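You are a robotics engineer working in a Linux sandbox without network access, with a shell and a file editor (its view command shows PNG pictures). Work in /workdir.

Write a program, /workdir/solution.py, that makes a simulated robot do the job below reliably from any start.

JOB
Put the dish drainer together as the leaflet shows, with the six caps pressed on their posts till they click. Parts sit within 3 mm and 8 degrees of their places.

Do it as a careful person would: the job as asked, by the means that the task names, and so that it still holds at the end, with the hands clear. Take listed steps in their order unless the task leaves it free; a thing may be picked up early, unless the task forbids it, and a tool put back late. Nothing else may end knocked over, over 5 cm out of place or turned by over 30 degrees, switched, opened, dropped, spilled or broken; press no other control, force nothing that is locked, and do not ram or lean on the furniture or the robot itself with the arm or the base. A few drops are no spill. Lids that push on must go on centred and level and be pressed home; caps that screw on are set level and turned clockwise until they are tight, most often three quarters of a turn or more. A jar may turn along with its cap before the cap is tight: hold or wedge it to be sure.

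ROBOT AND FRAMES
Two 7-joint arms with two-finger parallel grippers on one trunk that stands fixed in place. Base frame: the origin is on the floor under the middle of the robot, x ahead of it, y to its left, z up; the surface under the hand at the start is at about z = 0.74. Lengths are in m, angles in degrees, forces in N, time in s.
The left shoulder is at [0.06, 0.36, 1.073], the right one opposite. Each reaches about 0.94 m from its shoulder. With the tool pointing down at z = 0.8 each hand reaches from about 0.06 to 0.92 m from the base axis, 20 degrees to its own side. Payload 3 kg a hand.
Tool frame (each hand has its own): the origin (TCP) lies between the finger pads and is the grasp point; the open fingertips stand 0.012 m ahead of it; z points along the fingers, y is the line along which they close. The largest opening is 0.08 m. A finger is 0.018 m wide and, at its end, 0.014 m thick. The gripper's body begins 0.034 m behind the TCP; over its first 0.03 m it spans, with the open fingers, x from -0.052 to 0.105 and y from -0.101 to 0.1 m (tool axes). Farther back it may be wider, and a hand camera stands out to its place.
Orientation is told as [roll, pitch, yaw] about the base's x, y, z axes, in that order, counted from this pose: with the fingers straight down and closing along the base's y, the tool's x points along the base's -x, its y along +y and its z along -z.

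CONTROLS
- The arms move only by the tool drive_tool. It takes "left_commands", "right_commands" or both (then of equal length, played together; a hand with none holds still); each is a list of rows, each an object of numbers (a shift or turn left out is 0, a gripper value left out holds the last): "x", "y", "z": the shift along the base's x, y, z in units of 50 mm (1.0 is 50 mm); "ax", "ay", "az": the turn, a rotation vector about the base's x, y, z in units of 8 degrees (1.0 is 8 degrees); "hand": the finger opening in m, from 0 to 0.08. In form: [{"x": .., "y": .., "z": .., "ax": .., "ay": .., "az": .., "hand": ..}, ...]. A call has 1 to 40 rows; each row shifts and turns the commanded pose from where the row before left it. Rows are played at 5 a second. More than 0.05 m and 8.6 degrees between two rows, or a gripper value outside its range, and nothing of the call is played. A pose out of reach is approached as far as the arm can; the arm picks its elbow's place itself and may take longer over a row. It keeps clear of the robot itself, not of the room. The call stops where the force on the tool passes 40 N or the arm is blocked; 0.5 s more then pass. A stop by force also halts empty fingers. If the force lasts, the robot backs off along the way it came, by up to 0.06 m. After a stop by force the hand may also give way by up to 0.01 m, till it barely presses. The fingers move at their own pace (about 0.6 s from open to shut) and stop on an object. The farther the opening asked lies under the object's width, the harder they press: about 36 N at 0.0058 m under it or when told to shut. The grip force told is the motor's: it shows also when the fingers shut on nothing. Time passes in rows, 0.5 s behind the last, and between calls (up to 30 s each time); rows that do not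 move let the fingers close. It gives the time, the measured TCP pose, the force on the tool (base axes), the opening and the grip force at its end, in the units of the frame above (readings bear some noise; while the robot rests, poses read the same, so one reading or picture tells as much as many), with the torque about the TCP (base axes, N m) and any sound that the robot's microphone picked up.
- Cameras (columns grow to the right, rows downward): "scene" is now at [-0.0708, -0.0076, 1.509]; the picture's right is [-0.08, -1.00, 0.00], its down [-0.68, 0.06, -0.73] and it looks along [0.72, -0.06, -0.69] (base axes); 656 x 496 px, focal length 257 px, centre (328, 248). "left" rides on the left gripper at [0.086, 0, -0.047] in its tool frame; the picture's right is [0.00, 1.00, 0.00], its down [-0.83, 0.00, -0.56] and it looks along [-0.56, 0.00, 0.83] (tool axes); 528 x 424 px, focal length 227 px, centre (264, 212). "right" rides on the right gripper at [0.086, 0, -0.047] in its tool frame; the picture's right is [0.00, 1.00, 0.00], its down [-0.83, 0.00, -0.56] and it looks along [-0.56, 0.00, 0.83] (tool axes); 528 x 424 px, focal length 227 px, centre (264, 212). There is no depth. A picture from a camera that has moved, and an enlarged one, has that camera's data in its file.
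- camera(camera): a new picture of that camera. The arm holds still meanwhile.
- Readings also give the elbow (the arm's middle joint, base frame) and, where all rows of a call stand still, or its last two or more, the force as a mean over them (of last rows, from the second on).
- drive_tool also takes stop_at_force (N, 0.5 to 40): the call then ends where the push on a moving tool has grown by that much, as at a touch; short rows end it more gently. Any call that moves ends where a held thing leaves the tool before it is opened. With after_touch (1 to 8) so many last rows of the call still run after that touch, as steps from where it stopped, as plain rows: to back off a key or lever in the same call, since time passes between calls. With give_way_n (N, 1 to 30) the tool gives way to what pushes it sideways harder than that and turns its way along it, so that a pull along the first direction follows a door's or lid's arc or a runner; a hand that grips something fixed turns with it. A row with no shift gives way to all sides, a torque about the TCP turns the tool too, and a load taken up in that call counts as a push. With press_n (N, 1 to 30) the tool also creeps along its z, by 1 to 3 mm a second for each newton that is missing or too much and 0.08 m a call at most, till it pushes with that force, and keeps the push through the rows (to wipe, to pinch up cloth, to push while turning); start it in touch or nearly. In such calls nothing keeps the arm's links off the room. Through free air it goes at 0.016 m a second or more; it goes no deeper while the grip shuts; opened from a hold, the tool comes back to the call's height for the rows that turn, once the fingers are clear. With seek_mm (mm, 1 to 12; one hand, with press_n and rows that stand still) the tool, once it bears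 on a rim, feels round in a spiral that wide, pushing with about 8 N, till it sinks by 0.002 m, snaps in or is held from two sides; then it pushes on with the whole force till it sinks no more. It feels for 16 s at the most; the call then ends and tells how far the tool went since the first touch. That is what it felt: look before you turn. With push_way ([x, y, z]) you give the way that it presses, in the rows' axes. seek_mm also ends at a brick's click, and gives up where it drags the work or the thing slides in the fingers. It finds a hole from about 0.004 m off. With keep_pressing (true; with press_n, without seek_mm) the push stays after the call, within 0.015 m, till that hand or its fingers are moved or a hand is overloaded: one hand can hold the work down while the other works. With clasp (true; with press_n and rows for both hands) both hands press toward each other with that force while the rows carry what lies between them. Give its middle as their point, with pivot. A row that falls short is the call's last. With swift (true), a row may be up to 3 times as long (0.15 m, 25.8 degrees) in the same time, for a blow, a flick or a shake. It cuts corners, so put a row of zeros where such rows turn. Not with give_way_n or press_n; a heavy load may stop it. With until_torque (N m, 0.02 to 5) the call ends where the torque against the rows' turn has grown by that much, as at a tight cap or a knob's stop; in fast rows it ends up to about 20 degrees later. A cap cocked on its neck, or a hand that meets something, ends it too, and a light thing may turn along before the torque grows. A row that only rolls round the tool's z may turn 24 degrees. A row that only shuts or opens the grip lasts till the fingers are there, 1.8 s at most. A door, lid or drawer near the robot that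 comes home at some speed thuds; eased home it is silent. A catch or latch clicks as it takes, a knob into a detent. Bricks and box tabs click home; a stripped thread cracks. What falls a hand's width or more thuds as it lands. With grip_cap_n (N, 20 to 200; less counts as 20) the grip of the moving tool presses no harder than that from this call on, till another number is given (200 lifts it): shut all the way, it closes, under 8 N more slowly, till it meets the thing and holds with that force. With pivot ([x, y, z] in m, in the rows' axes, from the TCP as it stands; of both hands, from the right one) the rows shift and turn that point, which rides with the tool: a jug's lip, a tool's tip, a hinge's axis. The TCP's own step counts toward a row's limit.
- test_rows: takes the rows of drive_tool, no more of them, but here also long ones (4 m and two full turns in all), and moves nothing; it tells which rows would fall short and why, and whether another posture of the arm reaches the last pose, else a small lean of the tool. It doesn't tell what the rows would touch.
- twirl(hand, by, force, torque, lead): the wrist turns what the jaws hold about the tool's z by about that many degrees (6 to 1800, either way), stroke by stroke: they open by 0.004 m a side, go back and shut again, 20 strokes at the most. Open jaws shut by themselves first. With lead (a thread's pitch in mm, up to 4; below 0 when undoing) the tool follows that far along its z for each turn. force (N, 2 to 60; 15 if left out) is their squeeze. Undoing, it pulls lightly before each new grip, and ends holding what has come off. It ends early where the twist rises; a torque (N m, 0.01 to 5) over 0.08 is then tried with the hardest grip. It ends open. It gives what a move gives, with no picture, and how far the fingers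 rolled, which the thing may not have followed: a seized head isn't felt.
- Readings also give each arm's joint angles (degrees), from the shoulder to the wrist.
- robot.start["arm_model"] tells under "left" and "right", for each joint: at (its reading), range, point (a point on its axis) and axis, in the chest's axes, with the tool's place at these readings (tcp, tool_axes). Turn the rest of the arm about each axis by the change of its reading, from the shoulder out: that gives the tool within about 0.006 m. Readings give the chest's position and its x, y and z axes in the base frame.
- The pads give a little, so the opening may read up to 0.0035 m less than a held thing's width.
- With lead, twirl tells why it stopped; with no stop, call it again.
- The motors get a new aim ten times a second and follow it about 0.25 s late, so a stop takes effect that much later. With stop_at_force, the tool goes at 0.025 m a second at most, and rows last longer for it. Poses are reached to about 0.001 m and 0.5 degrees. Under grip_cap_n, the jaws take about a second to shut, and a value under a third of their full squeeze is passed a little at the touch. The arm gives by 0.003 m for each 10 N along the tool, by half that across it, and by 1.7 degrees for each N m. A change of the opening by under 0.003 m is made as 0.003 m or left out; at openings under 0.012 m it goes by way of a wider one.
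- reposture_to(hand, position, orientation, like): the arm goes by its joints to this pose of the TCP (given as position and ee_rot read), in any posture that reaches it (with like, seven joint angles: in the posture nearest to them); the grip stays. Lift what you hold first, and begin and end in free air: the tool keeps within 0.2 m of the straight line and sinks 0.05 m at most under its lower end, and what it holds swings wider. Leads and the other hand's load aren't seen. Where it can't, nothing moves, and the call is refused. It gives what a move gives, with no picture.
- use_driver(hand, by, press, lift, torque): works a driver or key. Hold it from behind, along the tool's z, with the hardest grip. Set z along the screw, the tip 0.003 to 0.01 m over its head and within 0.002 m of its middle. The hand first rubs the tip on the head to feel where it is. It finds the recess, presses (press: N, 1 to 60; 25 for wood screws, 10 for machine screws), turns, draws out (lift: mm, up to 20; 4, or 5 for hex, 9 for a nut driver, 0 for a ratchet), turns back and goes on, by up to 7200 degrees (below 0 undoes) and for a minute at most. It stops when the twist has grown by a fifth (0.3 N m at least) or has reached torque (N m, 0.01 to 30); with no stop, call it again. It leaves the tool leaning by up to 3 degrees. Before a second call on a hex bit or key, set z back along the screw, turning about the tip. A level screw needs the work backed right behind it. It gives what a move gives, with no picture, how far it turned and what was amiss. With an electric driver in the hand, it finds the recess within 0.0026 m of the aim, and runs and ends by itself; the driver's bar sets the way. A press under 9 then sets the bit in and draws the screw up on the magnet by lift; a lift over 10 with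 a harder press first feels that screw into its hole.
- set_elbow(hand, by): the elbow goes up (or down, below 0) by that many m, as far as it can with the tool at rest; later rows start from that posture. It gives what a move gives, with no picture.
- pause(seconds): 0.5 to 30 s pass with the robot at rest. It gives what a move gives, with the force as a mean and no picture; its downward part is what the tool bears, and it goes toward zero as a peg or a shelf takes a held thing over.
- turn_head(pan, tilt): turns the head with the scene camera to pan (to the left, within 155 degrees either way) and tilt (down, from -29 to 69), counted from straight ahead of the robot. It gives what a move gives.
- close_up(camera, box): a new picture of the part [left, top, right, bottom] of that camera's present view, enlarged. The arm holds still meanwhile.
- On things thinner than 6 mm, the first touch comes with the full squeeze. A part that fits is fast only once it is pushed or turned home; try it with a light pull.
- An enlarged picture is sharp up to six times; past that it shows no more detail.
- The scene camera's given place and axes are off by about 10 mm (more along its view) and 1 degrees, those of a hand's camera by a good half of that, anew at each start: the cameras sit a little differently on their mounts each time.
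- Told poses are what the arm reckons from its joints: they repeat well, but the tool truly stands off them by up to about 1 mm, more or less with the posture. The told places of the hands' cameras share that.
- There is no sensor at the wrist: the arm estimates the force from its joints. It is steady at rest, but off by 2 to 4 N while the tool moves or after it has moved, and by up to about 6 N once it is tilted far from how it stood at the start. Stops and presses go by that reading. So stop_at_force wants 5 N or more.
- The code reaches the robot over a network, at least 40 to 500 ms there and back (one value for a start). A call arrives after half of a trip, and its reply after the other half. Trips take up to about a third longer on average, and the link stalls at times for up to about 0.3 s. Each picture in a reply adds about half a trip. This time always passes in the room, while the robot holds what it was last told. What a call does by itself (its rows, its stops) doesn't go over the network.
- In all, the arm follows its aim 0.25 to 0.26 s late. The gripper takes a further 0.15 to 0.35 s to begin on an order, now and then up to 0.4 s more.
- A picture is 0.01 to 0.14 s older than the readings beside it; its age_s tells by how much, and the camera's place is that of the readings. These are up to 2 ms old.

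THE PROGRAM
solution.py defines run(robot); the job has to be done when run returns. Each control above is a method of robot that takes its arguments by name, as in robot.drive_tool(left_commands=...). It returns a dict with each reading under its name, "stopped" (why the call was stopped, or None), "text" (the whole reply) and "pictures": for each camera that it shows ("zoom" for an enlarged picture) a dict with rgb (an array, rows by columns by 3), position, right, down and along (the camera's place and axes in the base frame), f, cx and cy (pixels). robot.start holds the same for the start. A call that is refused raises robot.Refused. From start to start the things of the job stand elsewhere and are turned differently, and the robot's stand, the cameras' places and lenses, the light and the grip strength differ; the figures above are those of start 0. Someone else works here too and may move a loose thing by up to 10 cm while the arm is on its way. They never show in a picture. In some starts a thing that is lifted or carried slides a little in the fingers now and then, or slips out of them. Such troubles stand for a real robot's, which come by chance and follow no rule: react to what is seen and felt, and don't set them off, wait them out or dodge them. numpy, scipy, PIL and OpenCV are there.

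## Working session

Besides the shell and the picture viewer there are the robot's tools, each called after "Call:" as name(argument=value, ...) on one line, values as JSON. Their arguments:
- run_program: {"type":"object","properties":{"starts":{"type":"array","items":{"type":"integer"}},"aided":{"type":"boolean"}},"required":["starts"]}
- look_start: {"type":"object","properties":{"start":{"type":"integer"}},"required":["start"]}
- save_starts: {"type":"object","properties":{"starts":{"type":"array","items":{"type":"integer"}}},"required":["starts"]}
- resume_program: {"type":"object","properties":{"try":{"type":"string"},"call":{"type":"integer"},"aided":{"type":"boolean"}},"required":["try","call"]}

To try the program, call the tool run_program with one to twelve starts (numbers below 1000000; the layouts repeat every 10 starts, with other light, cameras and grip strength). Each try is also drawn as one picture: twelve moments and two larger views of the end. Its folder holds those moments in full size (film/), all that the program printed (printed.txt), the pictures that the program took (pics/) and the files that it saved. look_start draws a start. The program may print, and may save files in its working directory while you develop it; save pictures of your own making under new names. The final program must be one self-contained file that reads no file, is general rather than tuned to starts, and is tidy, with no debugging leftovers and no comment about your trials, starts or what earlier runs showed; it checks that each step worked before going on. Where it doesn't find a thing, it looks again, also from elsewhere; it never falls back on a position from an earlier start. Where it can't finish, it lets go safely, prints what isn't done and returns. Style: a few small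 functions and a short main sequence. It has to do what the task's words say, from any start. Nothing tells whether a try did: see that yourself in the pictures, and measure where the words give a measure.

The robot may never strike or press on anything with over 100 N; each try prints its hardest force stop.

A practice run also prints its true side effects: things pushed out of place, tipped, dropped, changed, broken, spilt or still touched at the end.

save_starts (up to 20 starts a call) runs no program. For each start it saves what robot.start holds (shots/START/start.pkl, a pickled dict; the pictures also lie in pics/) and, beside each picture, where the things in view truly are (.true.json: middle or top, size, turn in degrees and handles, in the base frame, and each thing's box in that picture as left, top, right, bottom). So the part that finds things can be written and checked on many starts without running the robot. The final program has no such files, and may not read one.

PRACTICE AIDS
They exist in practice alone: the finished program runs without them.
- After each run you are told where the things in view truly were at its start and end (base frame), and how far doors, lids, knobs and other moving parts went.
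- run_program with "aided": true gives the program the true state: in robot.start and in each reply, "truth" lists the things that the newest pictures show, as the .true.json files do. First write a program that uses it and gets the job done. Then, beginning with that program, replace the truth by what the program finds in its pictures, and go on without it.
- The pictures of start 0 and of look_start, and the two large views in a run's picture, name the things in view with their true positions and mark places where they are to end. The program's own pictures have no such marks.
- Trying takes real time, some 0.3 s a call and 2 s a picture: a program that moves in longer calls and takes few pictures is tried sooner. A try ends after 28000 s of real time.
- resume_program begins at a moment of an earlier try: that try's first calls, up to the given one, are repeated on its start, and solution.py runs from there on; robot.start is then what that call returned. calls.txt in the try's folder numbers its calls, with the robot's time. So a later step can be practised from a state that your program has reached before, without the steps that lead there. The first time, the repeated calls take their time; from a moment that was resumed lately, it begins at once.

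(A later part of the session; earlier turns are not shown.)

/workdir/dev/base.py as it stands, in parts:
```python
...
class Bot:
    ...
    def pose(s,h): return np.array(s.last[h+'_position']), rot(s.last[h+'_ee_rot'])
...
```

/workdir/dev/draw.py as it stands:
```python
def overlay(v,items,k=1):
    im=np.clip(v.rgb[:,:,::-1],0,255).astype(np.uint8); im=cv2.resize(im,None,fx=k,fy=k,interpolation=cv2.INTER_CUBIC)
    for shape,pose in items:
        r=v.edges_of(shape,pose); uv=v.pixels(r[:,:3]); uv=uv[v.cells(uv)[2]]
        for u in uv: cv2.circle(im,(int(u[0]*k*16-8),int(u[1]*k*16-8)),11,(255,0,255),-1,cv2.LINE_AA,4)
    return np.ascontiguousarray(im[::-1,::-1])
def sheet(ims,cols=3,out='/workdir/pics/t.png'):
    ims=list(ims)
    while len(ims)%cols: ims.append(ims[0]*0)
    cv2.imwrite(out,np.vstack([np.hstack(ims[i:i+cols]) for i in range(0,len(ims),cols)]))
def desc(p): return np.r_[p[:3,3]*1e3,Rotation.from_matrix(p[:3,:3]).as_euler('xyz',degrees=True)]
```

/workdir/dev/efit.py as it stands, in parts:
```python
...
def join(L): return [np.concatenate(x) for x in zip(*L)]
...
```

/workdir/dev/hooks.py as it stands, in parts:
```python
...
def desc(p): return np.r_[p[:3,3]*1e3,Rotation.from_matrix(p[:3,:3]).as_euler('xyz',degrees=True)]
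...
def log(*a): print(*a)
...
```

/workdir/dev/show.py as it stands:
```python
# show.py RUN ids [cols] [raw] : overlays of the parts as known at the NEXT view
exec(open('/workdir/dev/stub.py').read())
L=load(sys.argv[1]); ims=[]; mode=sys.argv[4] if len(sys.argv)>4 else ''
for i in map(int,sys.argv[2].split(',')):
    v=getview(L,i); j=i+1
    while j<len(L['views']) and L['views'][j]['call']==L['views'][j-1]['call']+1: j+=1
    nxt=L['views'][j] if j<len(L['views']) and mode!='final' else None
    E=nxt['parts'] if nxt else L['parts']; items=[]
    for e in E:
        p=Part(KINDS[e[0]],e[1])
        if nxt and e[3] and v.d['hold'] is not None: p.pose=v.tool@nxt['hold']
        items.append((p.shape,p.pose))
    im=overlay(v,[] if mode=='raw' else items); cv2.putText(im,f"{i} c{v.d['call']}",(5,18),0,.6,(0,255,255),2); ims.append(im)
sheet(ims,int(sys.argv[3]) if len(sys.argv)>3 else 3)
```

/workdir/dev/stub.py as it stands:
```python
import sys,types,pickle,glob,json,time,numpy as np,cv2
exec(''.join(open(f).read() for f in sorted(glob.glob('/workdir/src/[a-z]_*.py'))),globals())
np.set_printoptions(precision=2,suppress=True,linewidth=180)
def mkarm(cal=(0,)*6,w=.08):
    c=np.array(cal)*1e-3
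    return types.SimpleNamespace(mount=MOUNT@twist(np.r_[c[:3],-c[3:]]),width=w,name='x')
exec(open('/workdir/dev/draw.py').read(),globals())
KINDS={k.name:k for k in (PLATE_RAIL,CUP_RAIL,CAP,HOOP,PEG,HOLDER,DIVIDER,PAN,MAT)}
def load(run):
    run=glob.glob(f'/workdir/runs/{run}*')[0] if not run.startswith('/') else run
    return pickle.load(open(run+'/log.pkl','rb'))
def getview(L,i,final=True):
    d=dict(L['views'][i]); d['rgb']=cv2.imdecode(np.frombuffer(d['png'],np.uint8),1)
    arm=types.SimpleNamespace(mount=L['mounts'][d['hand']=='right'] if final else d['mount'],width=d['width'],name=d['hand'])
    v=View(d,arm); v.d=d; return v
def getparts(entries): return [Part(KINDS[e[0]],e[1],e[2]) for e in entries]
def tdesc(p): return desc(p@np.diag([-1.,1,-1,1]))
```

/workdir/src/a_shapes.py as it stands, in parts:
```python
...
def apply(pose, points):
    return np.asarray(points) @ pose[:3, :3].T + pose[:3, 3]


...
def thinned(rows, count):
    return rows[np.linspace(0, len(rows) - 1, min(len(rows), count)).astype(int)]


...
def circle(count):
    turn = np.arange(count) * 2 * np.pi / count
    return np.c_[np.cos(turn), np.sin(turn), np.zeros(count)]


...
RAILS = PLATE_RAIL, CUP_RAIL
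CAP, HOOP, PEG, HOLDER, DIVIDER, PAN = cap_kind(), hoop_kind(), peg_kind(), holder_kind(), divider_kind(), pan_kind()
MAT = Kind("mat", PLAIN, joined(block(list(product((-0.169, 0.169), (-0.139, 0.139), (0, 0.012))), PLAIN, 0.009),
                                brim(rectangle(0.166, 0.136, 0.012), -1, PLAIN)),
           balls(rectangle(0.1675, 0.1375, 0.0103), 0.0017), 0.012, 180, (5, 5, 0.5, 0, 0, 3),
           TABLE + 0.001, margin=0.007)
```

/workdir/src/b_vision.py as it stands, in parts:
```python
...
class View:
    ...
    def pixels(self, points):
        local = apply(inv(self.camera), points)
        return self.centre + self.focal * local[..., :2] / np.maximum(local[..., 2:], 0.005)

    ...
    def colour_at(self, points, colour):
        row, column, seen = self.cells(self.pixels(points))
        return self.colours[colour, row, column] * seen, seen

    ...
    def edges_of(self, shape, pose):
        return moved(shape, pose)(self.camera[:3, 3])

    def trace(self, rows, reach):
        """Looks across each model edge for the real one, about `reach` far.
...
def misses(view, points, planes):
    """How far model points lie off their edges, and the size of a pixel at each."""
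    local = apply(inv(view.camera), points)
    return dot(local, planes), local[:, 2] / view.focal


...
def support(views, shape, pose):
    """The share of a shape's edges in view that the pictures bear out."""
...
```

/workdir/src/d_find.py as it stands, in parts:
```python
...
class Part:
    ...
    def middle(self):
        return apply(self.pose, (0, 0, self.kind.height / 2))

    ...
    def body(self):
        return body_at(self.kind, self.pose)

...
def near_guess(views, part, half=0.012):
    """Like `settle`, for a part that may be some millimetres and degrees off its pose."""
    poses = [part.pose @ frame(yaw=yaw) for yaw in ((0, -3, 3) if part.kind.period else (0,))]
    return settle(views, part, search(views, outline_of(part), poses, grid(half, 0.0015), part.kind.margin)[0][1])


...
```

```bash
cd /workdir && sed -n 1,45p runs/023_start32/log.txt | cut -c1-200
```

```text
cal right [1, 2, 3, 4, 5, 6, 7] [ -0.74  -1.59 -10.9    0.09  -0.28   0.47] [0.62 0.66 0.66 0.66 0.69 0.66 0.67]
cal left [11, 12, 13, 14, 15, 16, 17] [-3.2   7.83 12.42  0.62  0.44 -0.07] [0.89 0.84 0.85 0.91 0.93 0.88 0.9 ]
  pan 23 [ 0.51 -0.07 -0.16  0.    0.    0.03] 0.67
pulled [ 3.33 -0.18  0.22  0.    0.    0.22] 0.7952163
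plate rail left call 59 cost 3.7 0.0 [700.53 366.66 760.93   0.   -10.   -90.35] 0.036 0.0 put [724.78  66.04 788.95  -0.   -10.   -89.83]
SLIPS {'cap': 1, 'hoop': 3, 'holder': 0}
  follow [25] [ 0.01 -0.36  0.18  0.   -0.   -0.03] 0.57
TROUBLE the plate rail is not where it was call 61
  relocate plate rail [26, 27, 28, 29] [700.29 328.66 745.05   0.    -0.    -0.35] [700.91 328.69 744.81   0.1   -2.49  -0.3 ] 0.99
  closer [30, 31, 32, 33] [700.47 328.51 744.93  -0.01   0.96 179.67] 0.98
plate rail left call 80 cost 3.7 0.0 [700.42 366.51 760.81   0.97  -9.98 -90.5 ] 0.036 0.0 put [724.78  66.04 788.95  -0.   -10.   -89.83]
  follow [34] [-0.06 -0.28  0.07  0.23  0.49 -0.04] 0.59
   call 84 t 232.3 STOP stopped in row 2 (left hand): the force on the tool changed by as much as was asked; the commanded pose now lies on the row's line, as far along as th
TROUBLE the fingers met something at the plate rail call 84
  relocate plate rail [35, 36, 37, 38] [700.41 328.24 744.99   0.24  -0.46  -0.37] [700.75 328.56 745.64  -0.01  -2.6   -0.37] 1.01
  closer [39, 40, 41, 42] [700.49 328.55 744.94   0.01   0.85 179.65] 0.98
plate rail left call 103 cost 5.7 0.0 [700.13 303.56 759.44  -0.85   0.01  89.65] 0.036 0.0 put [724.82  53.04 787.57  -0.     0.   -89.83]
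  follow [43] [ 0.14 -0.01  0.49  0.13 -1.04 -0.02] 0.96
   call 107 t 300.4 STOP stopped in row 1 (left hand): the force on the tool changed by as much as was asked; the commanded pose now lies on the row's line, as far along as th
TROUBLE the fingers met something at the plate rail call 107
  relocate plate rail [44, 45, 46, 47] [700.35 328.57 745.43   0.14  -0.2  179.63] [700.84 328.56 745.21   0.12  -2.71  -0.31] 1.03
  closer [48, 49, 50, 51] [700.43 328.59 744.99  -0.02   0.73 179.66] 0.98
plate rail left call 126 cost 6.7 0.0 [646.44 353.95 759.68   0.     0.   -90.34] 0.028 0.0 put [724.82  53.04 787.57  -0.     0.   -89.83]
  follow [52] [ 0.24 -0.52 -0.19  0.   -0.   -0.04] 0.68
TROUBLE the plate rail is not where it was call 128
  relocate plate rail [53, 54, 55, 56] [646.29 328.95 745.18   0.    -0.    -0.34] [646.86 329.23 744.65  -0.05   2.97 179.65] 1.0
  closer [57, 58, 59, 60] [646.44 328.72 745.26  -0.05   0.88 179.65] 1.02
plate rail left call 147 cost 6.7 0.0 [646.37 353.71 759.78   0.88   0.05 -90.35] 0.028 0.0 put [724.82  53.04 787.57  -0.     0.   -89.83]
  follow [61] [-0.35 -0.31 -0.26  0.26  2.26 -0.01] 0.68
  grasp 62 [-1.06  0.34 -0.06  2.98  0.07 -0.09] 0.4
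  width 0.0216
  way 0.6 0.0 0.0 [724.82  54.1  787.51  -0.    -0.07 -89.83]
  pan 63 [ 0.32 -0.44 -0.04  0.   -0.    0.2 ] 0.82
  hold [-0.24 -0.06  0.    0.54 -0.26 -0.02] 0.49 loose [-0.12  0.01  0.21 -0.28  0.   -0.02] 0.49
  seat [63, 64] [-0.06  0.01  0.   -0.    0.   -0.02] 0.84
  correct [-0.16  0.31  0.07  0.52 -0.34  0.13]
  short 0.0 [-0.16 -0.15]  [0.1, 0.8, 1.1]
  pan 65 [-0.32  0.14  0.15  0.    0.   -0.18] 0.77
  inspect [65, 66] [-0.14  0.1  -0.29  0.   -0.    0.03] 0.66 [-0.1   0.06 -0.33  0.02 -0.19  0.03] 0.66
plate rail left call 166 cost 3.7 0.0 [700.46 366.58 760.89   0.74  -9.98 -90.47] 0.036 0.0 put [646.76  65.51 789.06  -0.   -10.   -89.81]
  follow [67] [-0.07 -0.34 -0.17  0.22  0.83  0.01] 0.59
   call 170 t 452.8 STOP stopped in row 2 (left hand): the force on the tool changed by as much as was asked; the commanded pose now lies on the row's line, as far along as th
TROUBLE the fingers met something at the plate rail call 170
  relocate plate rail [68, 69, 70, 71] [700.37 328.25 744.82   0.24   0.09  -0.33] [700.96 328.47 744.61  -0.12   2.46 179.67] 1.03
  closer [72, 73, 74, 75] [700.5  328.6  745.18  -0.13   0.84 179.67] 1.02
```

```bash
cd /workdir && grep -n "" runs/023_start37/log.txt | sed -n '3,12p;85,125p' | cut -c1-200
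```

```text
3:  pan 23 [ 0.05 -0.12 -0.1  -0.    0.    0.12] 0.76
4:pulled [3.84 0.89 0.12 0.   0.   0.57] 0.7876827
5:plate rail left call 59 cost 3.8 0.0 [677.59 426.95 761.57   0.   -10.   -91.47] 0.036 0.0 put [725.03 117.84 790.05  -0.   -10.   -89.18]
6:SLIPS {'cap': 3, 'hoop': 0, 'peg': 2, 'divider': 0}
7:  follow [25] [-0.08 -0.25 -0.07  0.   -0.   -0.01] 0.53
8:TROUBLE the plate rail is not where it was call 61
9:  relocate plate rail [26, 27, 28, 29] [676.61 388.96 745.68   0.    -0.    -1.47] [677.36 389.15 745.42  -0.1    2.5  178.54] 1.06
10:  closer [30, 31, 32, 33] [676.82 389.04 745.65  -0.11   0.65 178.52] 1.03
11:plate rail left call 80 cost 3.8 0.0 [677.62 427.   761.6    0.66  -9.89 -91.6 ] 0.036 0.0 put [725.03 117.84 790.05  -0.   -10.   -89.18]
12:  follow [34] [-0.37 -0.19 -0.11  0.    0.4   0.02] 0.53
85:  short 0.8 [-0.31  0.32]  [-2.2, -1.8, 5.6]
86:   press 805.1  [-5.2, -4.2, 9.7]
87:   call 223 SOUND snap
88:   press 804.3  [-6.3, -3.5, 10.6]
89:  pan 82 [ 0.05  0.19 -0.14 -0.    0.   -0.02] 0.65
90:  inspect [82, 83] [ 0.11  0.08  0.47 -0.2   0.11 -0.  ] 0.92 [ 0.09 -0.08  0.61 -0.16  0.14 -0.  ] 0.92
91:cap right call 230 cost 7.9 0.0 [ 845.31 -250.14  761.19    0.    -12.    -75.  ] 0.032 0 put [573.8  180.28 804.38   0.   -12.    90.57]
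92:  follow [84] [-0.05 -0.94 -0.2   0.    0.   -0.  ] 0.76
93:  grasp 85 [ 1.27  0.21 -1.03 -0.07 -0.22  0.12] 0.78
94:  width 0.0165
95:  way 3.1 0.0 0.0 [573.78 181.73 803.63   0.   -11.78  90.57]
96:  pan 86 [ 0.05 -0.22 -0.28 -0.    0.    0.01] 0.68
97:  hold [-0.09 -0.08 -0.   -0.09 -0.23  0.02] 0.86 loose [ 0.19  0.01 -0.16 -0.02 -0.46  0.01] 0.88
98:  seat [86, 87] [-0.14  0.67  0.   -0.    0.    0.  ] 0.84
99:  correct [ 1.03 -0.3  -0.77  0.08 -0.41 -0.08]
100:  short 1.7 [ 0.25 -0.02]  [-2.5, -2.7, 7.4]
101:   press 804.9  [-2.5, -4.1, 10.3]
102:   call 244 SOUND snap
103:   press 804.2  [-5.0, -4.6, 12.3]
104:  pan 88 [ 0.43 -0.24 -0.09 -0.    0.    0.06] 0.59
105:  inspect [88, 89] [-0.07  0.25  0.74 -0.36  0.16 -0.  ] 0.92 [-0.09  0.03  0.94 -0.31  0.19 -0.  ] 0.92
106:cap left call 252 cost 12.5 0.0 [ 589.48 -178.05  759.9     0.      0.    -90.  ] 0.074 -0.024 put [726.4  -24.58 802.4   -0.     0.   -89.37]
107:  follow [90] [ 2.17  0.38  0.33  0.   -0.   -0.  ] 0.74
108:  grasp 91 [ 0.87 23.68 -1.79  0.04 -0.02  0.27] 0.79
109:  width 0.0194
110:TROUBLE the fingers missed the cap call 258
111:  relocate cap [92, 93, 94, 95] [ 590.92 -179.24  748.     -0.1    -0.12  -89.8 ] [ 591.69 -182.93  745.16   -1.22    0.     -5.39] 0.87
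112:  closer [96, 97, 98, 99] [ 591.53 -182.82  745.11   -0.19    0.42    4.96] 0.92
113:cap left call 280 cost 5.1 0.0 [ 591.64 -182.76  760.11   -0.42   -0.19  -85.04] 0.032 0 put [726.4  -24.58 802.4   -0.     0.   -89.37]
114:  follow [100] [ 0.13  0.67  0.58  0.47 -0.16 -0.01] 0.77
115:  grasp 101 [ 0.73 -0.27 -0.19 -0.27  0.23 -0.19] 0.62
116:  width 0.0197
117:TROUBLE the fingers missed the cap call 286
118:  relocate cap [102, 103, 104, 105] [ 592.11 -182.93  748.     -0.1    -0.07  -85.8 ] [ 593.25 -183.84  744.75   -0.75    1.06  117.71] 0.85
119:  closer [106, 107, 108, 109] [ 593.04 -183.84  744.44    0.84    0.    123.13] 0.92
120:cap left call 308 cost 5.1 0.0 [ 593.23 -183.72  759.43   -0.73   -0.42  -86.87] 0.032 0 put [726.4  -24.58 802.4   -0.     0.   -89.37]
121:  follow [110] [ 0.14  1.03  1.67  0.62 -0.26 -0.01] 0.77
122:  grasp 111 [ 0.65  0.49 -0.07 -0.11  0.76  0.17] 0.59
123:  width 0.0191
124:  way 1.9 0.0 0.0 [726.41 -25.23 802.34  -0.    -0.76 -89.37]
125:EMULATED DROP cap [690.74 -67.77 813.9   -0.1    0.06 -88.9 ]
```

```bash
cd /workdir && python3 dev/show.py 023_start32 25,34,43,52,61,14 3 && python3 - <<'E'
exec(open('/workdir/dev/stub.py').read())
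L=load('023_start32')
for i in (20,25,120):
    print(i,[(e[0],desc(e[1])) for e in L['views'][i]['parts'] if 'rail' in e[0]])
E
grep -n -i "rail" runs/023_start32/*.txt | grep -v log.txt | head
```

```text
20 [('plate rail', array([646.29, 328.95, 745.18,   0.  ,  -0.  ,  -0.34])), ('plate rail', array([700.29, 328.66, 745.05,   0.  ,  -0.  ,  -0.35])), ('cup rail', array([754.48, 328.51, 744.64,   0.  ,  -0.  ,  -0.38]))]
25 [('plate rail', array([646.29, 328.95, 745.18,   0.  ,  -0.  ,  -0.34])), ('plate rail', array([700.29, 328.66, 745.05,   0.  ,  -0.  ,  -0.35])), ('cup rail', array([754.48, 328.51, 744.64,   0.  ,  -0.  ,  -0.38]))]
120 [('plate rail', array([725.16,  27.8 , 772.86,   0.  ,   0.  ,   0.22])), ('plate rail', array([647.16,  27.49, 772.86,   0.  ,   0.  ,   0.22])), ('cup rail', array([738.9 , 348.61, 744.71,  -0.05,   0.01,  -1.75]))]
```

View /workdir/pics/t.png

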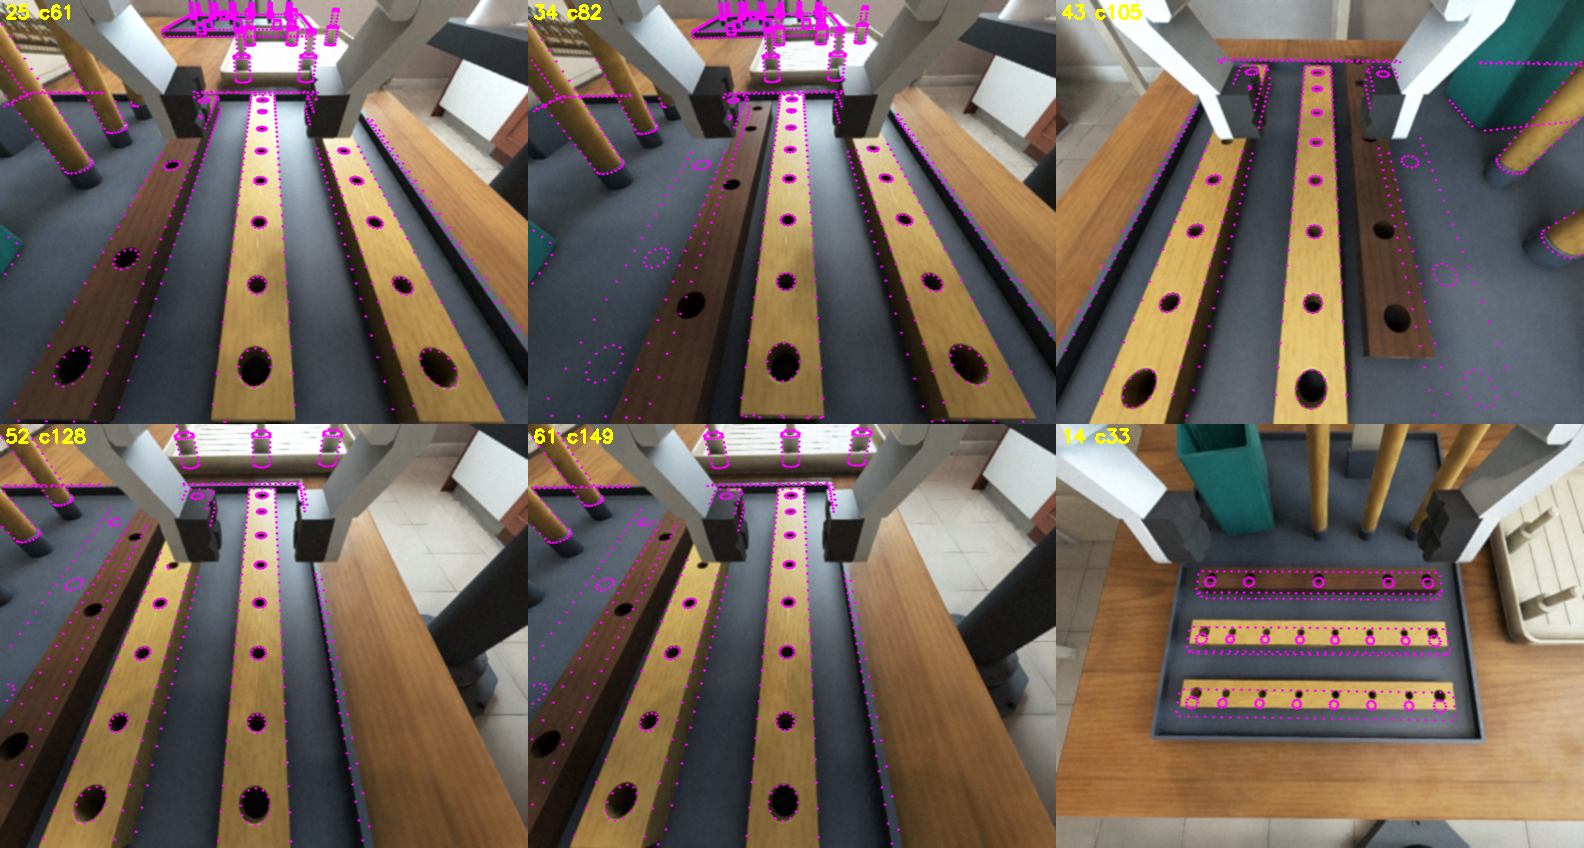

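```bash
cd /workdir && cat >> dev/stub.py <<'E'
def dots(v,shape,pose,k=2):
    im=overlay(v,[],k)[::-1,::-1].copy(); rows=v.edges_of(shape,pose); pts,pl,su=v.trace(rows,.0008); m,px=misses(v,pts,pl)
    for u,s_,mm,p_ in zip(v.pixels(pts),su,m,px): cv2.circle(im,(int(u[0]*k),int(u[1]*k)),2,(0,255,0) if s_>.5 and abs(mm)<max(.0005,.8*p_) else (0,0,255) if s_<.5 else (255,0,0),-1)
    return im[::-1,::-1]
E
cat > dev/t22.py <<'E'
exec(open('/workdir/dev/stub.py').read())
ims=[]
for run,i,n in (('023_start32',25,1),('023_start37',25,1),('023_start32',43,1)):
    L=load(run); v=getview(L,i); r=[p for p in getparts(v.d['parts']) if p.kind in RAILS]
    r=min(r,key=lambda p:abs(p.pose[0,3]-v.tool[0,3]))
    p,s=near_guess([v],r); print(s,desc(v.camera)-desc(p))
    ims.append(dots(v,r.shape,p)[:,300:760])
sheet(ims,3)
E
python3 dev/t22.py
```

```text
0.5675924 [ -2.39 116.44  94.04 136.39  -0.21   0.44]
0.532064 [  1.9  133.14 100.67 135.69  -0.05   0.3 ]
0.964497 [  1.01 -96.87 104.64 145.98  -0.29   0.23]
```

View /workdir/pics/t.png

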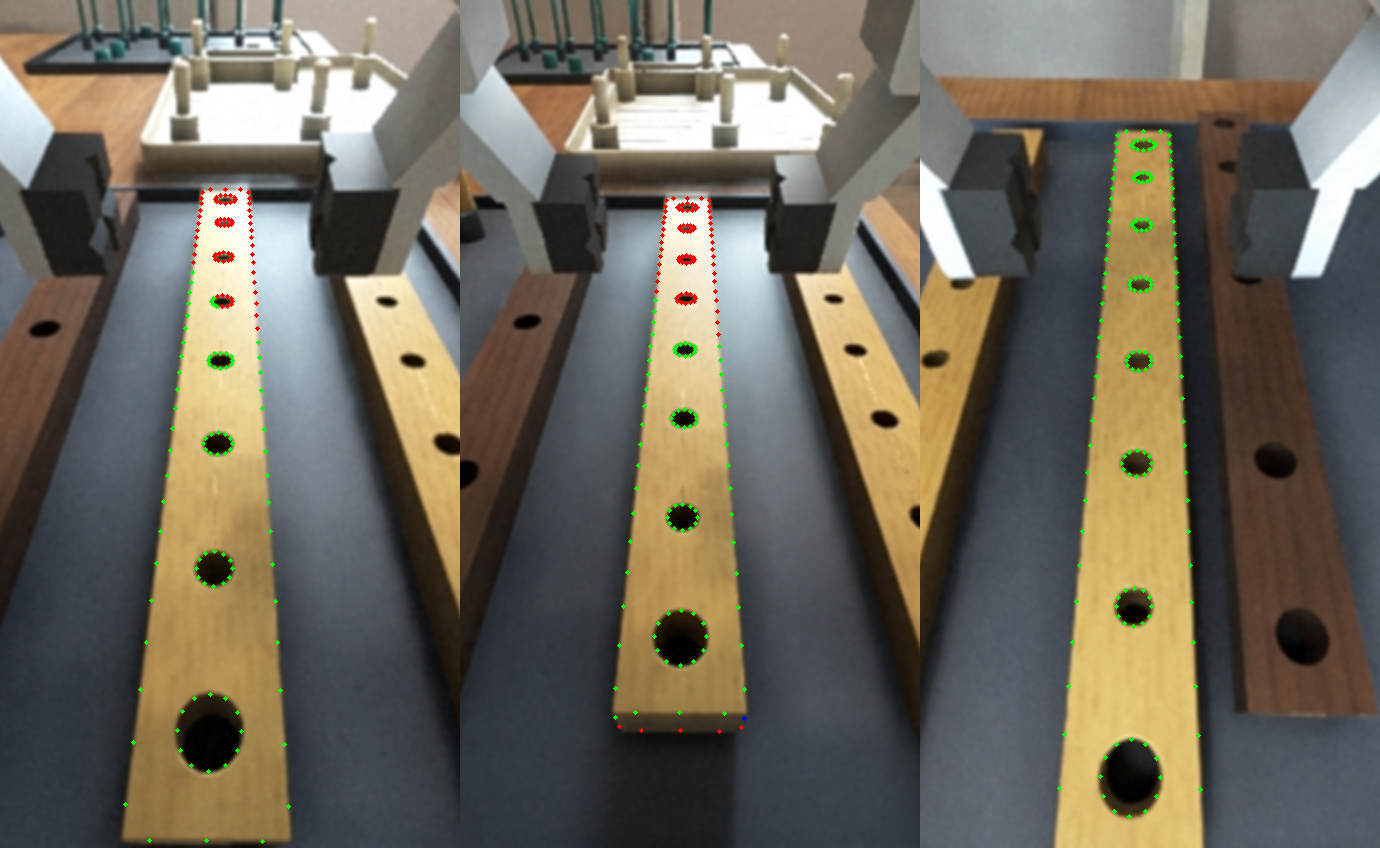

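```bash
cd /workdir && python3 dev/show.py 023_start37 90,91,96,100,110,111 3 && python3 - <<'E'
exec(open('/workdir/dev/stub.py').read())
L=load('023_start37')
for i in (10,20,60,90,91,100,110,111,200):
    print(i,[(e[0],desc(e[1])) for e in L['views'][i]['parts'] if 'mat' in e[0]])
E
ls runs/023_start37; grep -i "tray" runs/023_start37/*.txt | head -5 | cut -c1-300
```

```text
10 [('mat', array([ 758.87, -290.88,  743.62,    0.  ,    0.  ,   -0.17]))]
20 [('mat', array([ 758.87, -290.88,  743.62,    0.  ,    0.  ,   -0.17])), ('mat', array([753.74, 387.23, 743.17,   0.  ,  -0.  ,  -1.44]))]
60 [('mat', array([ 758.87, -290.88,  743.62,    0.  ,    0.  ,   -0.17])), ('mat', array([753.67, 387.25, 742.66,   0.  ,  -0.  ,  -1.46]))]
90 [('mat', array([ 757.44, -289.09,  743.55,    0.  ,    0.  ,   -0.16])), ('mat', array([754.4 , 388.21, 742.61,   0.  ,  -0.  ,  -1.33]))]
91 [('mat', array([ 760.01, -288.29,  743.37,    0.  ,    0.  ,    0.16])), ('mat', array([754.4 , 388.21, 742.61,   0.  ,  -0.  ,  -1.33]))]
100 [('mat', array([ 760.01, -288.29,  743.37,    0.  ,    0.  ,    0.16])), ('mat', array([754.4 , 388.21, 742.61,   0.  ,  -0.  ,  -1.33]))]
110 [('mat', array([ 760.01, -288.29,  743.37,    0.  ,    0.  ,    0.16])), ('mat', array([754.4 , 388.21, 742.61,   0.  ,  -0.  ,  -1.33]))]
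111 [('mat', array([ 760.01, -288.29,  743.37,    0.  ,    0.  ,    0.16])), ('mat', array([754.4 , 388.21, 742.61,   0.  ,  -0.  ,  -1.33]))]
200 [('mat', array([ 760.01, -288.29,  743.37,    0.  ,    0.  ,    0.16])), ('mat', array([754.4 , 388.21, 742.61,   0.  ,  -0.  ,  -1.33]))]
calls.txt
film
film.png
log.pkl
log.txt
pics
printed.txt
solution.py
```

View /workdir/pics/t.png

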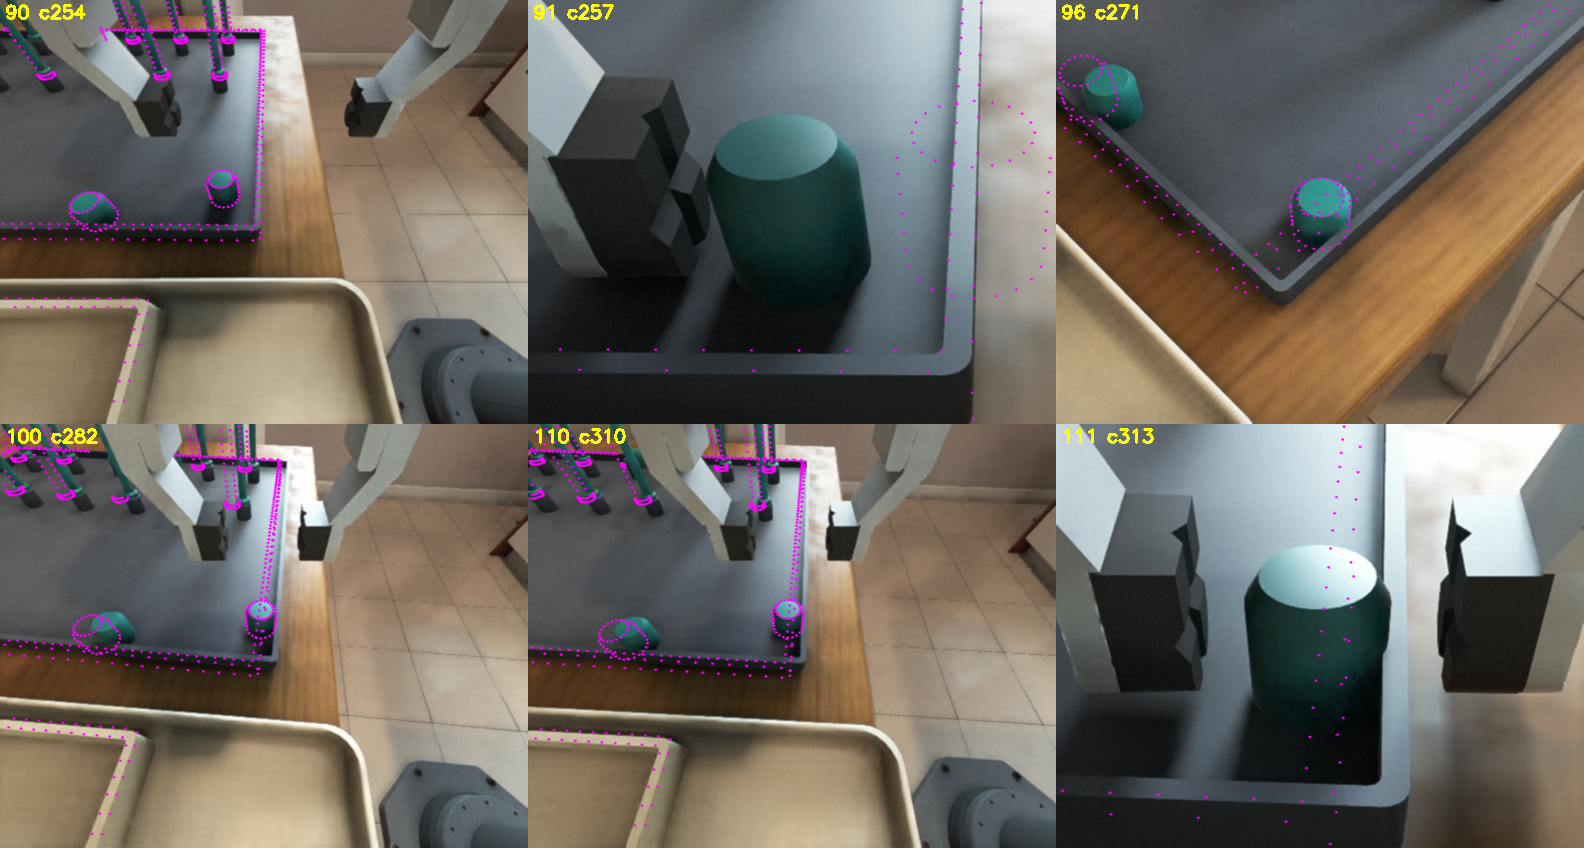

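```bash
cd /workdir && cat > dev/t23.py <<'E'
exec(open('/workdir/dev/stub.py').read())
import re,collections
def shown(views, part):
    kind=part.kind
    core = apply(part.pose, thinned(kind.body[kind.body[:, 2] > kind.hidden, :3], 30))
    match, seen = np.sum([view.colour_at(core, kind.colour) for view in views], axis=(0, 2))
    return match/max(seen,1), seen/len(core)
st=collections.defaultdict(list)
for r in sorted(glob.glob('/workdir/runs/02[23]_*')):
    if r.endswith('023_start37'): continue
    L=load(r); out=[]
    for m in re.finditer(r'follow \[(\d+)\]',open(r+'/log.txt').read()):
        i=int(m[1]); v=getview(L,i)
        for p in getparts(v.d['parts']):
            if p.place is None and p.kind not in (MAT,PAN) and norm(p.middle[:2]-v.tool[:2,3])<.16:
                a,s=shown([v],p)
                if s>.5:
                    st[p.kind.name].append(a)
                    if a<.45: out.append(f"{i}:{p.kind.name}{(p.middle[:2]*1e3).round()}{a:.2f}/{s:.1f}")
    print(r[-11:],' '.join(out))
for k,a in st.items(): print(k,len(a),np.percentile(a,[1,5,10,25,50]))
E
python3 dev/t23.py
```

```text
022_start30 
022_start31 31:plate rail[681. 216.]0.00/1.0
022_start32 25:plate rail[646. 329.]0.45/1.0 31:plate rail[700. 329.]0.36/1.0 43:peg[813. 278.]0.36/1.0 44:cup rail[686. 328.]0.44/1.0 53:cup rail[591.  23.]0.03/1.0 57:cup rail[590.  36.]0.11/1.0 61:cup rail[590.  33.]0.05/1.0
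022_start33 25:plate rail[615. 359.]0.37/1.0 31:plate rail[669. 360.]0.34/1.0 38:peg[782. 311.]0.34/1.0 57:hoop[ 783. -375.]0.42/0.6
022_start34 
022_start36 
022_start37 25:plate rail[623. 390.]0.43/1.0 31:plate rail[677. 389.]0.33/1.0 52:cup rail[592.  60.]0.02/1.0 56:cup rail[592.  66.]0.02/1.0
022_start38 57:cap[ 826. -145.]0.00/1.0
022_start39 
023_start30 
023_start31 37:cup rail[735. 216.]0.19/1.0
023_start32 25:plate rail[700. 329.]0.37/1.0 34:plate rail[700. 329.]0.37/1.0 34:cup rail[754. 329.]0.01/0.8 43:cup rail[754. 329.]0.00/0.7 67:plate rail[700. 329.]0.37/1.0 67:cup rail[754. 329.]0.23/0.8 76:cup rail[754. 329.]0.05/0.7 85:cup rail[754. 329.]0.29/0.8 94:cup rail[754. 329.]0.17/0.8 122:cup rail[710. 350.]0.44/1.0 134:hoop[ 682. -397.]0.30/0.5
023_start33 25:plate rail[615. 359.]0.35/0.7 25:plate rail[669. 360.]0.36/1.0 31:plate rail[615. 359.]0.39/1.0 38:peg[782. 311.]0.42/0.8
023_start34 
023_start35 25:plate rail[680. 424.]0.44/1.0 164:peg[790. 368.]0.39/1.0 164:peg[788. 318.]0.44/1.0
023_start36 31:plate rail[681. 317.]0.00/1.0
023_start38 
023_start39 
plate rail 74 [0.   0.34 0.37 0.47 0.64]
cup rail 114 [0.01 0.05 0.33 0.75 0.92]
peg 185 [0.39 0.54 0.62 0.74 0.9 ]
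holder 62 [0.69 0.78 0.84 0.91 0.99]
hoop 378 [0.67 0.78 0.94 1.   1.  ]
cap 228 [1. 1. 1. 1. 1.]
divider 55 [0.5  0.71 0.81 0.86 0.89]
```

```bash
cd /workdir && cat runs/02[0-3]_*/log.txt 2>/dev/null | grep "  width" | awk '{printf "%.4f\n",$2}' | sort | uniq -c | tr '\n' ';'; cat > dev/t22.py <<'E'
exec(open('/workdir/dev/stub.py').read())
for run,ids in (('023_start37',range(92,96)),('023_start37',range(96,100)),('023_start32',range(136,140)),('023_start32',range(26,30)),('023_start31',range(97,101)),('023_start31',range(162,166))):
    L=load(run); vs=[getview(L,i) for i in ids]
    for mat in [p for p in getparts(vs[0].d['parts']) if p.kind is MAT]:
        p,s=near_guess(vs,mat); print(run,ids,desc(inv(mat.pose)@p),round(s,2),round(support(vs,mat.shape,mat.pose),2))
E
python3 dev/t22.py; grep -n "" runs/023_start31/log.txt | sed -n '/call 275/,/call 366/p' | cut -c1-220
```

```text
      1 0.0000;      3 0.0026;      1 0.0028;      1 0.0030;      1 0.0053;      2 0.0054;      8 0.0055;     21 0.0056;     20 0.0057;     12 0.0058;     14 0.0059;      7 0.0060;     10 0.0061;      1 0.0068;      1 0.0070;      1 0.0071;      1 0.0130;      3 0.0133;      3 0.0136;      1 0.0138;      8 0.0139;      5 0.0140;     12 0.0141;      2 0.0143;      8 0.0144;      2 0.0145;      5 0.0163;      7 0.0164;     11 0.0165;     15 0.0166;     22 0.0167;     10 0.0168;     13 0.0169;     22 0.0170;      5 0.0171;      2 0.0172;      3 0.0173;      2 0.0175;      1 0.0191;      1 0.0194;      1 0.0197;      2 0.0209;      3 0.0210;     11 0.0211;     10 0.0213;      7 0.0214;     28 0.0215;      3 0.0216;      8 0.0217;      1 0.0447;      2 0.0448;      1 0.0449;      5 0.0450;      2 0.0534;      6 0.0536;      5 0.0537;      2 0.0538;023_start37 range(92, 96) [-11.38  -5.5   -2.2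   -0.    -0.    -0.37] 0.76 0.11
023_start37 range(92, 96) [-2.6  -4.3  -0.29 -0.   -0.   -0.67] 0.36 0.25
023_start37 range(96, 100) [-11.56  -5.52  -2.29  -0.    -0.    -0.42] 0.84 0.06
023_start37 range(96, 100) [-11.72 -12.28   0.    -0.     0.    -0.  ] 0.0 0.0
023_start32 range(136, 140) [-1.79 -0.94  0.04  0.    0.    0.21] 0.73 0.42
023_start32 range(136, 140) [ 0.42 -7.99 -1.    0.    0.   -0.29] 0.44 0.21
023_start32 range(26, 30) [ 0.15  8.23 -0.1   0.    0.    0.28] 0.54 0.45
023_start32 range(26, 30) [ 0.23  0.46 -0.51  0.   -0.   -0.  ] 0.65 0.72
023_start31 range(97, 101) [-9.85 -0.05 -1.9   0.    0.   -0.06] 0.78 0.11
023_start31 range(97, 101) [-12.01 -11.99   0.     0.     0.     0.  ] 0.0 0.0
023_start31 range(162, 166) [-1.15 -0.12 -0.95 -0.   -0.   -0.02] 0.75 0.72
023_start31 range(162, 166) [ 3.86  0.98 -0.37  0.    0.   -1.1 ] 0.34 0.33
133:   call 275 t 571.6 STOP stopped in row 2 (right hand): the force on the tool changed by as much as was asked; the commanded pose now lies on the row's line, as far along as t
134:TROUBLE the fingers met something at the cap call 275
135:  relocate cap [93, 94, 95, 96] [ 787.46 -584.73  745.11   -0.      0.     90.  ] [ 788.29 -585.51  746.18    1.37    1.27 -177.84] 0.83
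136:  closer [97, 98, 99, 100] [ 788.21 -585.14  745.36   -0.46   -0.51   -4.3 ] 0.96
137:cap right call 294 cost 42.9 0.0 [ 768.38 -588.66  767.1    -0.37   -5.42  100.74] 0.06599999999999999 0.019999999999999997 put [ 578.83 -176.68  809.84   -0.     -6.     30.01]
138:  follow [101] [ 0.24  0.2   0.44 -0.11 -3.12 -0.  ] 0.6
139:   call 297 t 623.6 STOP stopped in row 2 (right hand): the force on the tool passed its limit at 40 N (the readings are from after the stop); the commanded pose is now the me
140:TROUBLE the fingers met something at the cap call 297
141:  relocate cap [102, 103, 104, 105] [ 787.96 -584.94  745.79   -0.49   -2.55  100.72] [ 787.94 -585.47  746.15   -2.49   -0.62  -16.61] 0.84
142:   call 309 t 650.2 STOP stopped in row 14 (right hand): the force on the tool passed its limit at 40 N (the readings are from after the stop); the commanded pose is now the m
143:TROUBLE the right arm did not get where it was sent call 309
144:  relocate cap [107, 108, 109, 110] [ 787.94 -585.47  746.15   -2.49   -0.62  -16.61] [ 788.1  -585.31  745.88   -2.16   -1.01   -0.02] 0.86
145:  closer [111, 112, 113, 114] [ 788.28 -584.98  745.54   -0.19   -0.34   -7.26] 0.96
146:NO WAY cap
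147:hoop right call 328 cost 1.3 0.0 [ 681.42 -517.03  834.89   -0.16   -0.07  -88.24] 0.024 0.0 put [689.82   3.83 864.46  -0.    -0.     0.01]
148:  follow [115] [-0.36 -0.09 -0.32 -0.14  0.13 -0.32] 0.6
149:  grasp 116 [ 0.1   0.38  0.1   0.14 -0.08  0.07] 0.63
150:  width 0.0056
151:  way 0.4 0.0 0.0 [689.92   3.83 864.56  -0.     0.08   0.01]
152:  pan 117 [-0.48  0.97  0.24 -0.   -0.    0.1 ] 0.65
153:  hold [ 0.04 -0.01 -0.   -0.15  0.05  0.44] 0.64 loose [ 0.57  0.28 -1.6   0.08 -0.04 -0.3 ] 0.63
154:  seat [117, 118] [ 0.22  0.12  0.   -0.   -0.   -0.07] 0.81
155:  correct [-0.3  -0.88 -0.02 -0.08  0.09  0.48]
156:  short -1.4 [0.1  0.08]  [-0.2, 1.2, 2.8]
157:  pan 119 [ 0.02  0.28  0.11 -0.   -0.    0.08] 0.68
158:  inspect [119, 120] [-0.5   0.03 -0.27 -0.15 -0.11  0.14] 0.73 [-0.33  0.04 -1.09 -0.14 -0.06  0.16] 0.72
159:cap right call 347 cost 33.3 0.0 [ 804.03 -586.92  767.51   -0.34   -5.81   82.78] 0.057999999999999996 -0.016 put [ 578.58 -175.65  810.19   -0.     -6.     30.19]
160:   call 348 t 729.0 STOP stopped in row 20 (right hand): the force on the tool passed its limit at 40 N (the readings are from after the stop); the commanded pose is now the m
161:TROUBLE the right arm did not get where it was sent call 348
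162:cap right call 351 cost 34.7 0.0 [ 768.34 -587.59  767.31   -0.28   -5.73   97.77] 0.06599999999999999 0.019999999999999997 put [ 578.58 -175.65  810.19   -0.     -6.     30.19]
163:  follow [121] [ 0.25 -0.01 -0.2  -0.73 -1.47  0.01] 0.63
164:   call 354 t 739.1 STOP stopped in row 2 (right hand): the force on the tool passed its limit at 40 N (the readings are from after the stop); the commanded pose is now the me
165:TROUBLE the fingers met something at the cap call 354
166:  relocate cap [122, 123, 124, 125] [ 788.26 -584.74  745.34   -1.01   -1.2    97.76] [ 788.27 -585.63  745.69    1.85    1.08  142.1 ] 0.81
167:   call 366 t 764.6 STOP stopped in row 12 (right hand): the force on the tool passed its limit at 40 N (the readings are from after the stop); the commanded pose is now the m
```

```bash
cd /workdir && sed -n '108,134p' runs/023_start31/log.txt | cut -c1-200; python3 - <<'E'
exec(open('/workdir/dev/stub.py').read())
L=load('023_start31'); print(L['wall'])
for i in (10,80,86,90,92,93,101): print(i,L['views'][i]['call'],[(e[0],desc(e[1])) for e in L['views'][i]['parts'] if 'mat' in e[0]][0])
E
grep -E "^ *(297|309|348|354|366)\b" runs/023_start31/calls.txt | cut -c1-400; python3 dev/show.py 023_start31 92,97,101,106,121,99 3
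```

```text
  follow [76] [ 0.57  0.47 -0.38 -0.   -0.   -0.  ] 0.8
  grasp 77 [ 0.61  0.34 -0.04  0.23 -0.15  0.05] 0.8
  width 0.0166
  way 5.5 0.0 0.0 [ 650.71 -176.11  805.2    -0.     42.15   89.98]
EMULATED DROP cap [ 746.43 -365.41  813.7    -0.     -0.05   90.1 ]
TROUBLE the right arm did not get where it was sent call 230
  relocate cap [78, 79, 80, 81] [ 746.43 -365.41  752.     -0.     -0.05   90.1 ] [ 769.   -404.65  745.43    0.36    2.66 -174.53] 0.88
  closer [82, 83, 84, 85] [ 768.26 -404.44  745.47    0.01   -0.11    0.3 ] 0.97
cap right call 250 cost 2.7 0.0 [ 768.23 -404.44  760.47    0.11   -0.02  -74.7 ] 0.032 0 put [ 650.71 -176.54  802.7    -0.      0.     89.98]
  follow [86] [ 0.34  0.38 -0.28  0.6  -0.02  0.01] 0.79
  grasp 87 [ 0.49 -0.09 -0.52  0.58  0.17  0.23] 0.76
  width 0.0167
  way 2.2 0.0 0.0 [ 650.71 -176.05  802.19   -0.     -0.17   89.98]
  pan 88 [-0.08  0.04  0.19 -0.   -0.   -0.01] 0.66
  hold [-0.03  0.33 -0.    0.39  0.05  0.  ] 0.81 loose [ 0.28  0.   -0.19  0.33  0.06 -0.  ] 0.83
  seat [88, 89] [-0.12  0.43  0.   -0.   -0.   -0.  ] 0.74
  correct [0.48 0.09 0.34 0.44 0.16 0.22]
  short 0.9 [ 0.32 -0.1 ]  [-1.4, 2.1, 6.5]
   press 803.2  [-2.4, 1.7, 10.5]
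   call 264 SOUND snap
   press 802.4  [-5.7, 1.3, 12.6]
  pan 90 [ 0.18 -0.18  0.07 -0.    0.    0.04] 0.64
  inspect [90, 91] [-0.18  0.45  0.14 -0.32 -0.01 -0.  ] 0.89 [-0.19  0.32  0.28 -0.3   0.01 -0.  ] 0.89
cap right call 271 cost 23.3 0.0 [ 811.47 -585.34  768.91   -0.     -6.     90.  ] 0.074 -0.024 put [ 578.83 -176.68  809.84   -0.     -6.     30.01]
  follow [92] [ 0.61  0.02 -1.92 -0.   -0.   -0.  ] 0.71
   call 275 t 571.6 STOP stopped in row 2 (right hand): the force on the tool changed by as much as was asked; the commanded pose now lies on the row's line, as far along as t
TROUBLE the fingers met something at the cap call 275
-0.7127807311854514
10 25 ('mat', array([ 756.86, -460.75,  743.42,    0.  ,   -0.  ,    1.47]))
80 238 ('mat', array([ 757.09, -460.79,  743.17,    0.  ,   -0.  ,    1.59]))
86 252 ('mat', array([ 757.09, -460.79,  743.17,    0.  ,   -0.  ,    1.59]))
90 268 ('mat', array([ 757.09, -460.79,  743.17,    0.  ,   -0.  ,    1.59]))
92 273 ('mat', array([ 757.09, -460.79,  743.17,    0.  ,   -0.  ,    1.59]))
93 278 ('mat', array([ 757.09, -460.79,  743.17,    0.  ,   -0.  ,    1.59]))
101 296 ('mat', array([ 757.09, -460.79,  743.17,    0.  ,   -0.  ,    1.59]))
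297 623.6 s drive_tool
309 650.2 s drive_tool
348 729.0 s drive_tool
354 739.1 s drive_tool
366 764.6 s drive_tool
```

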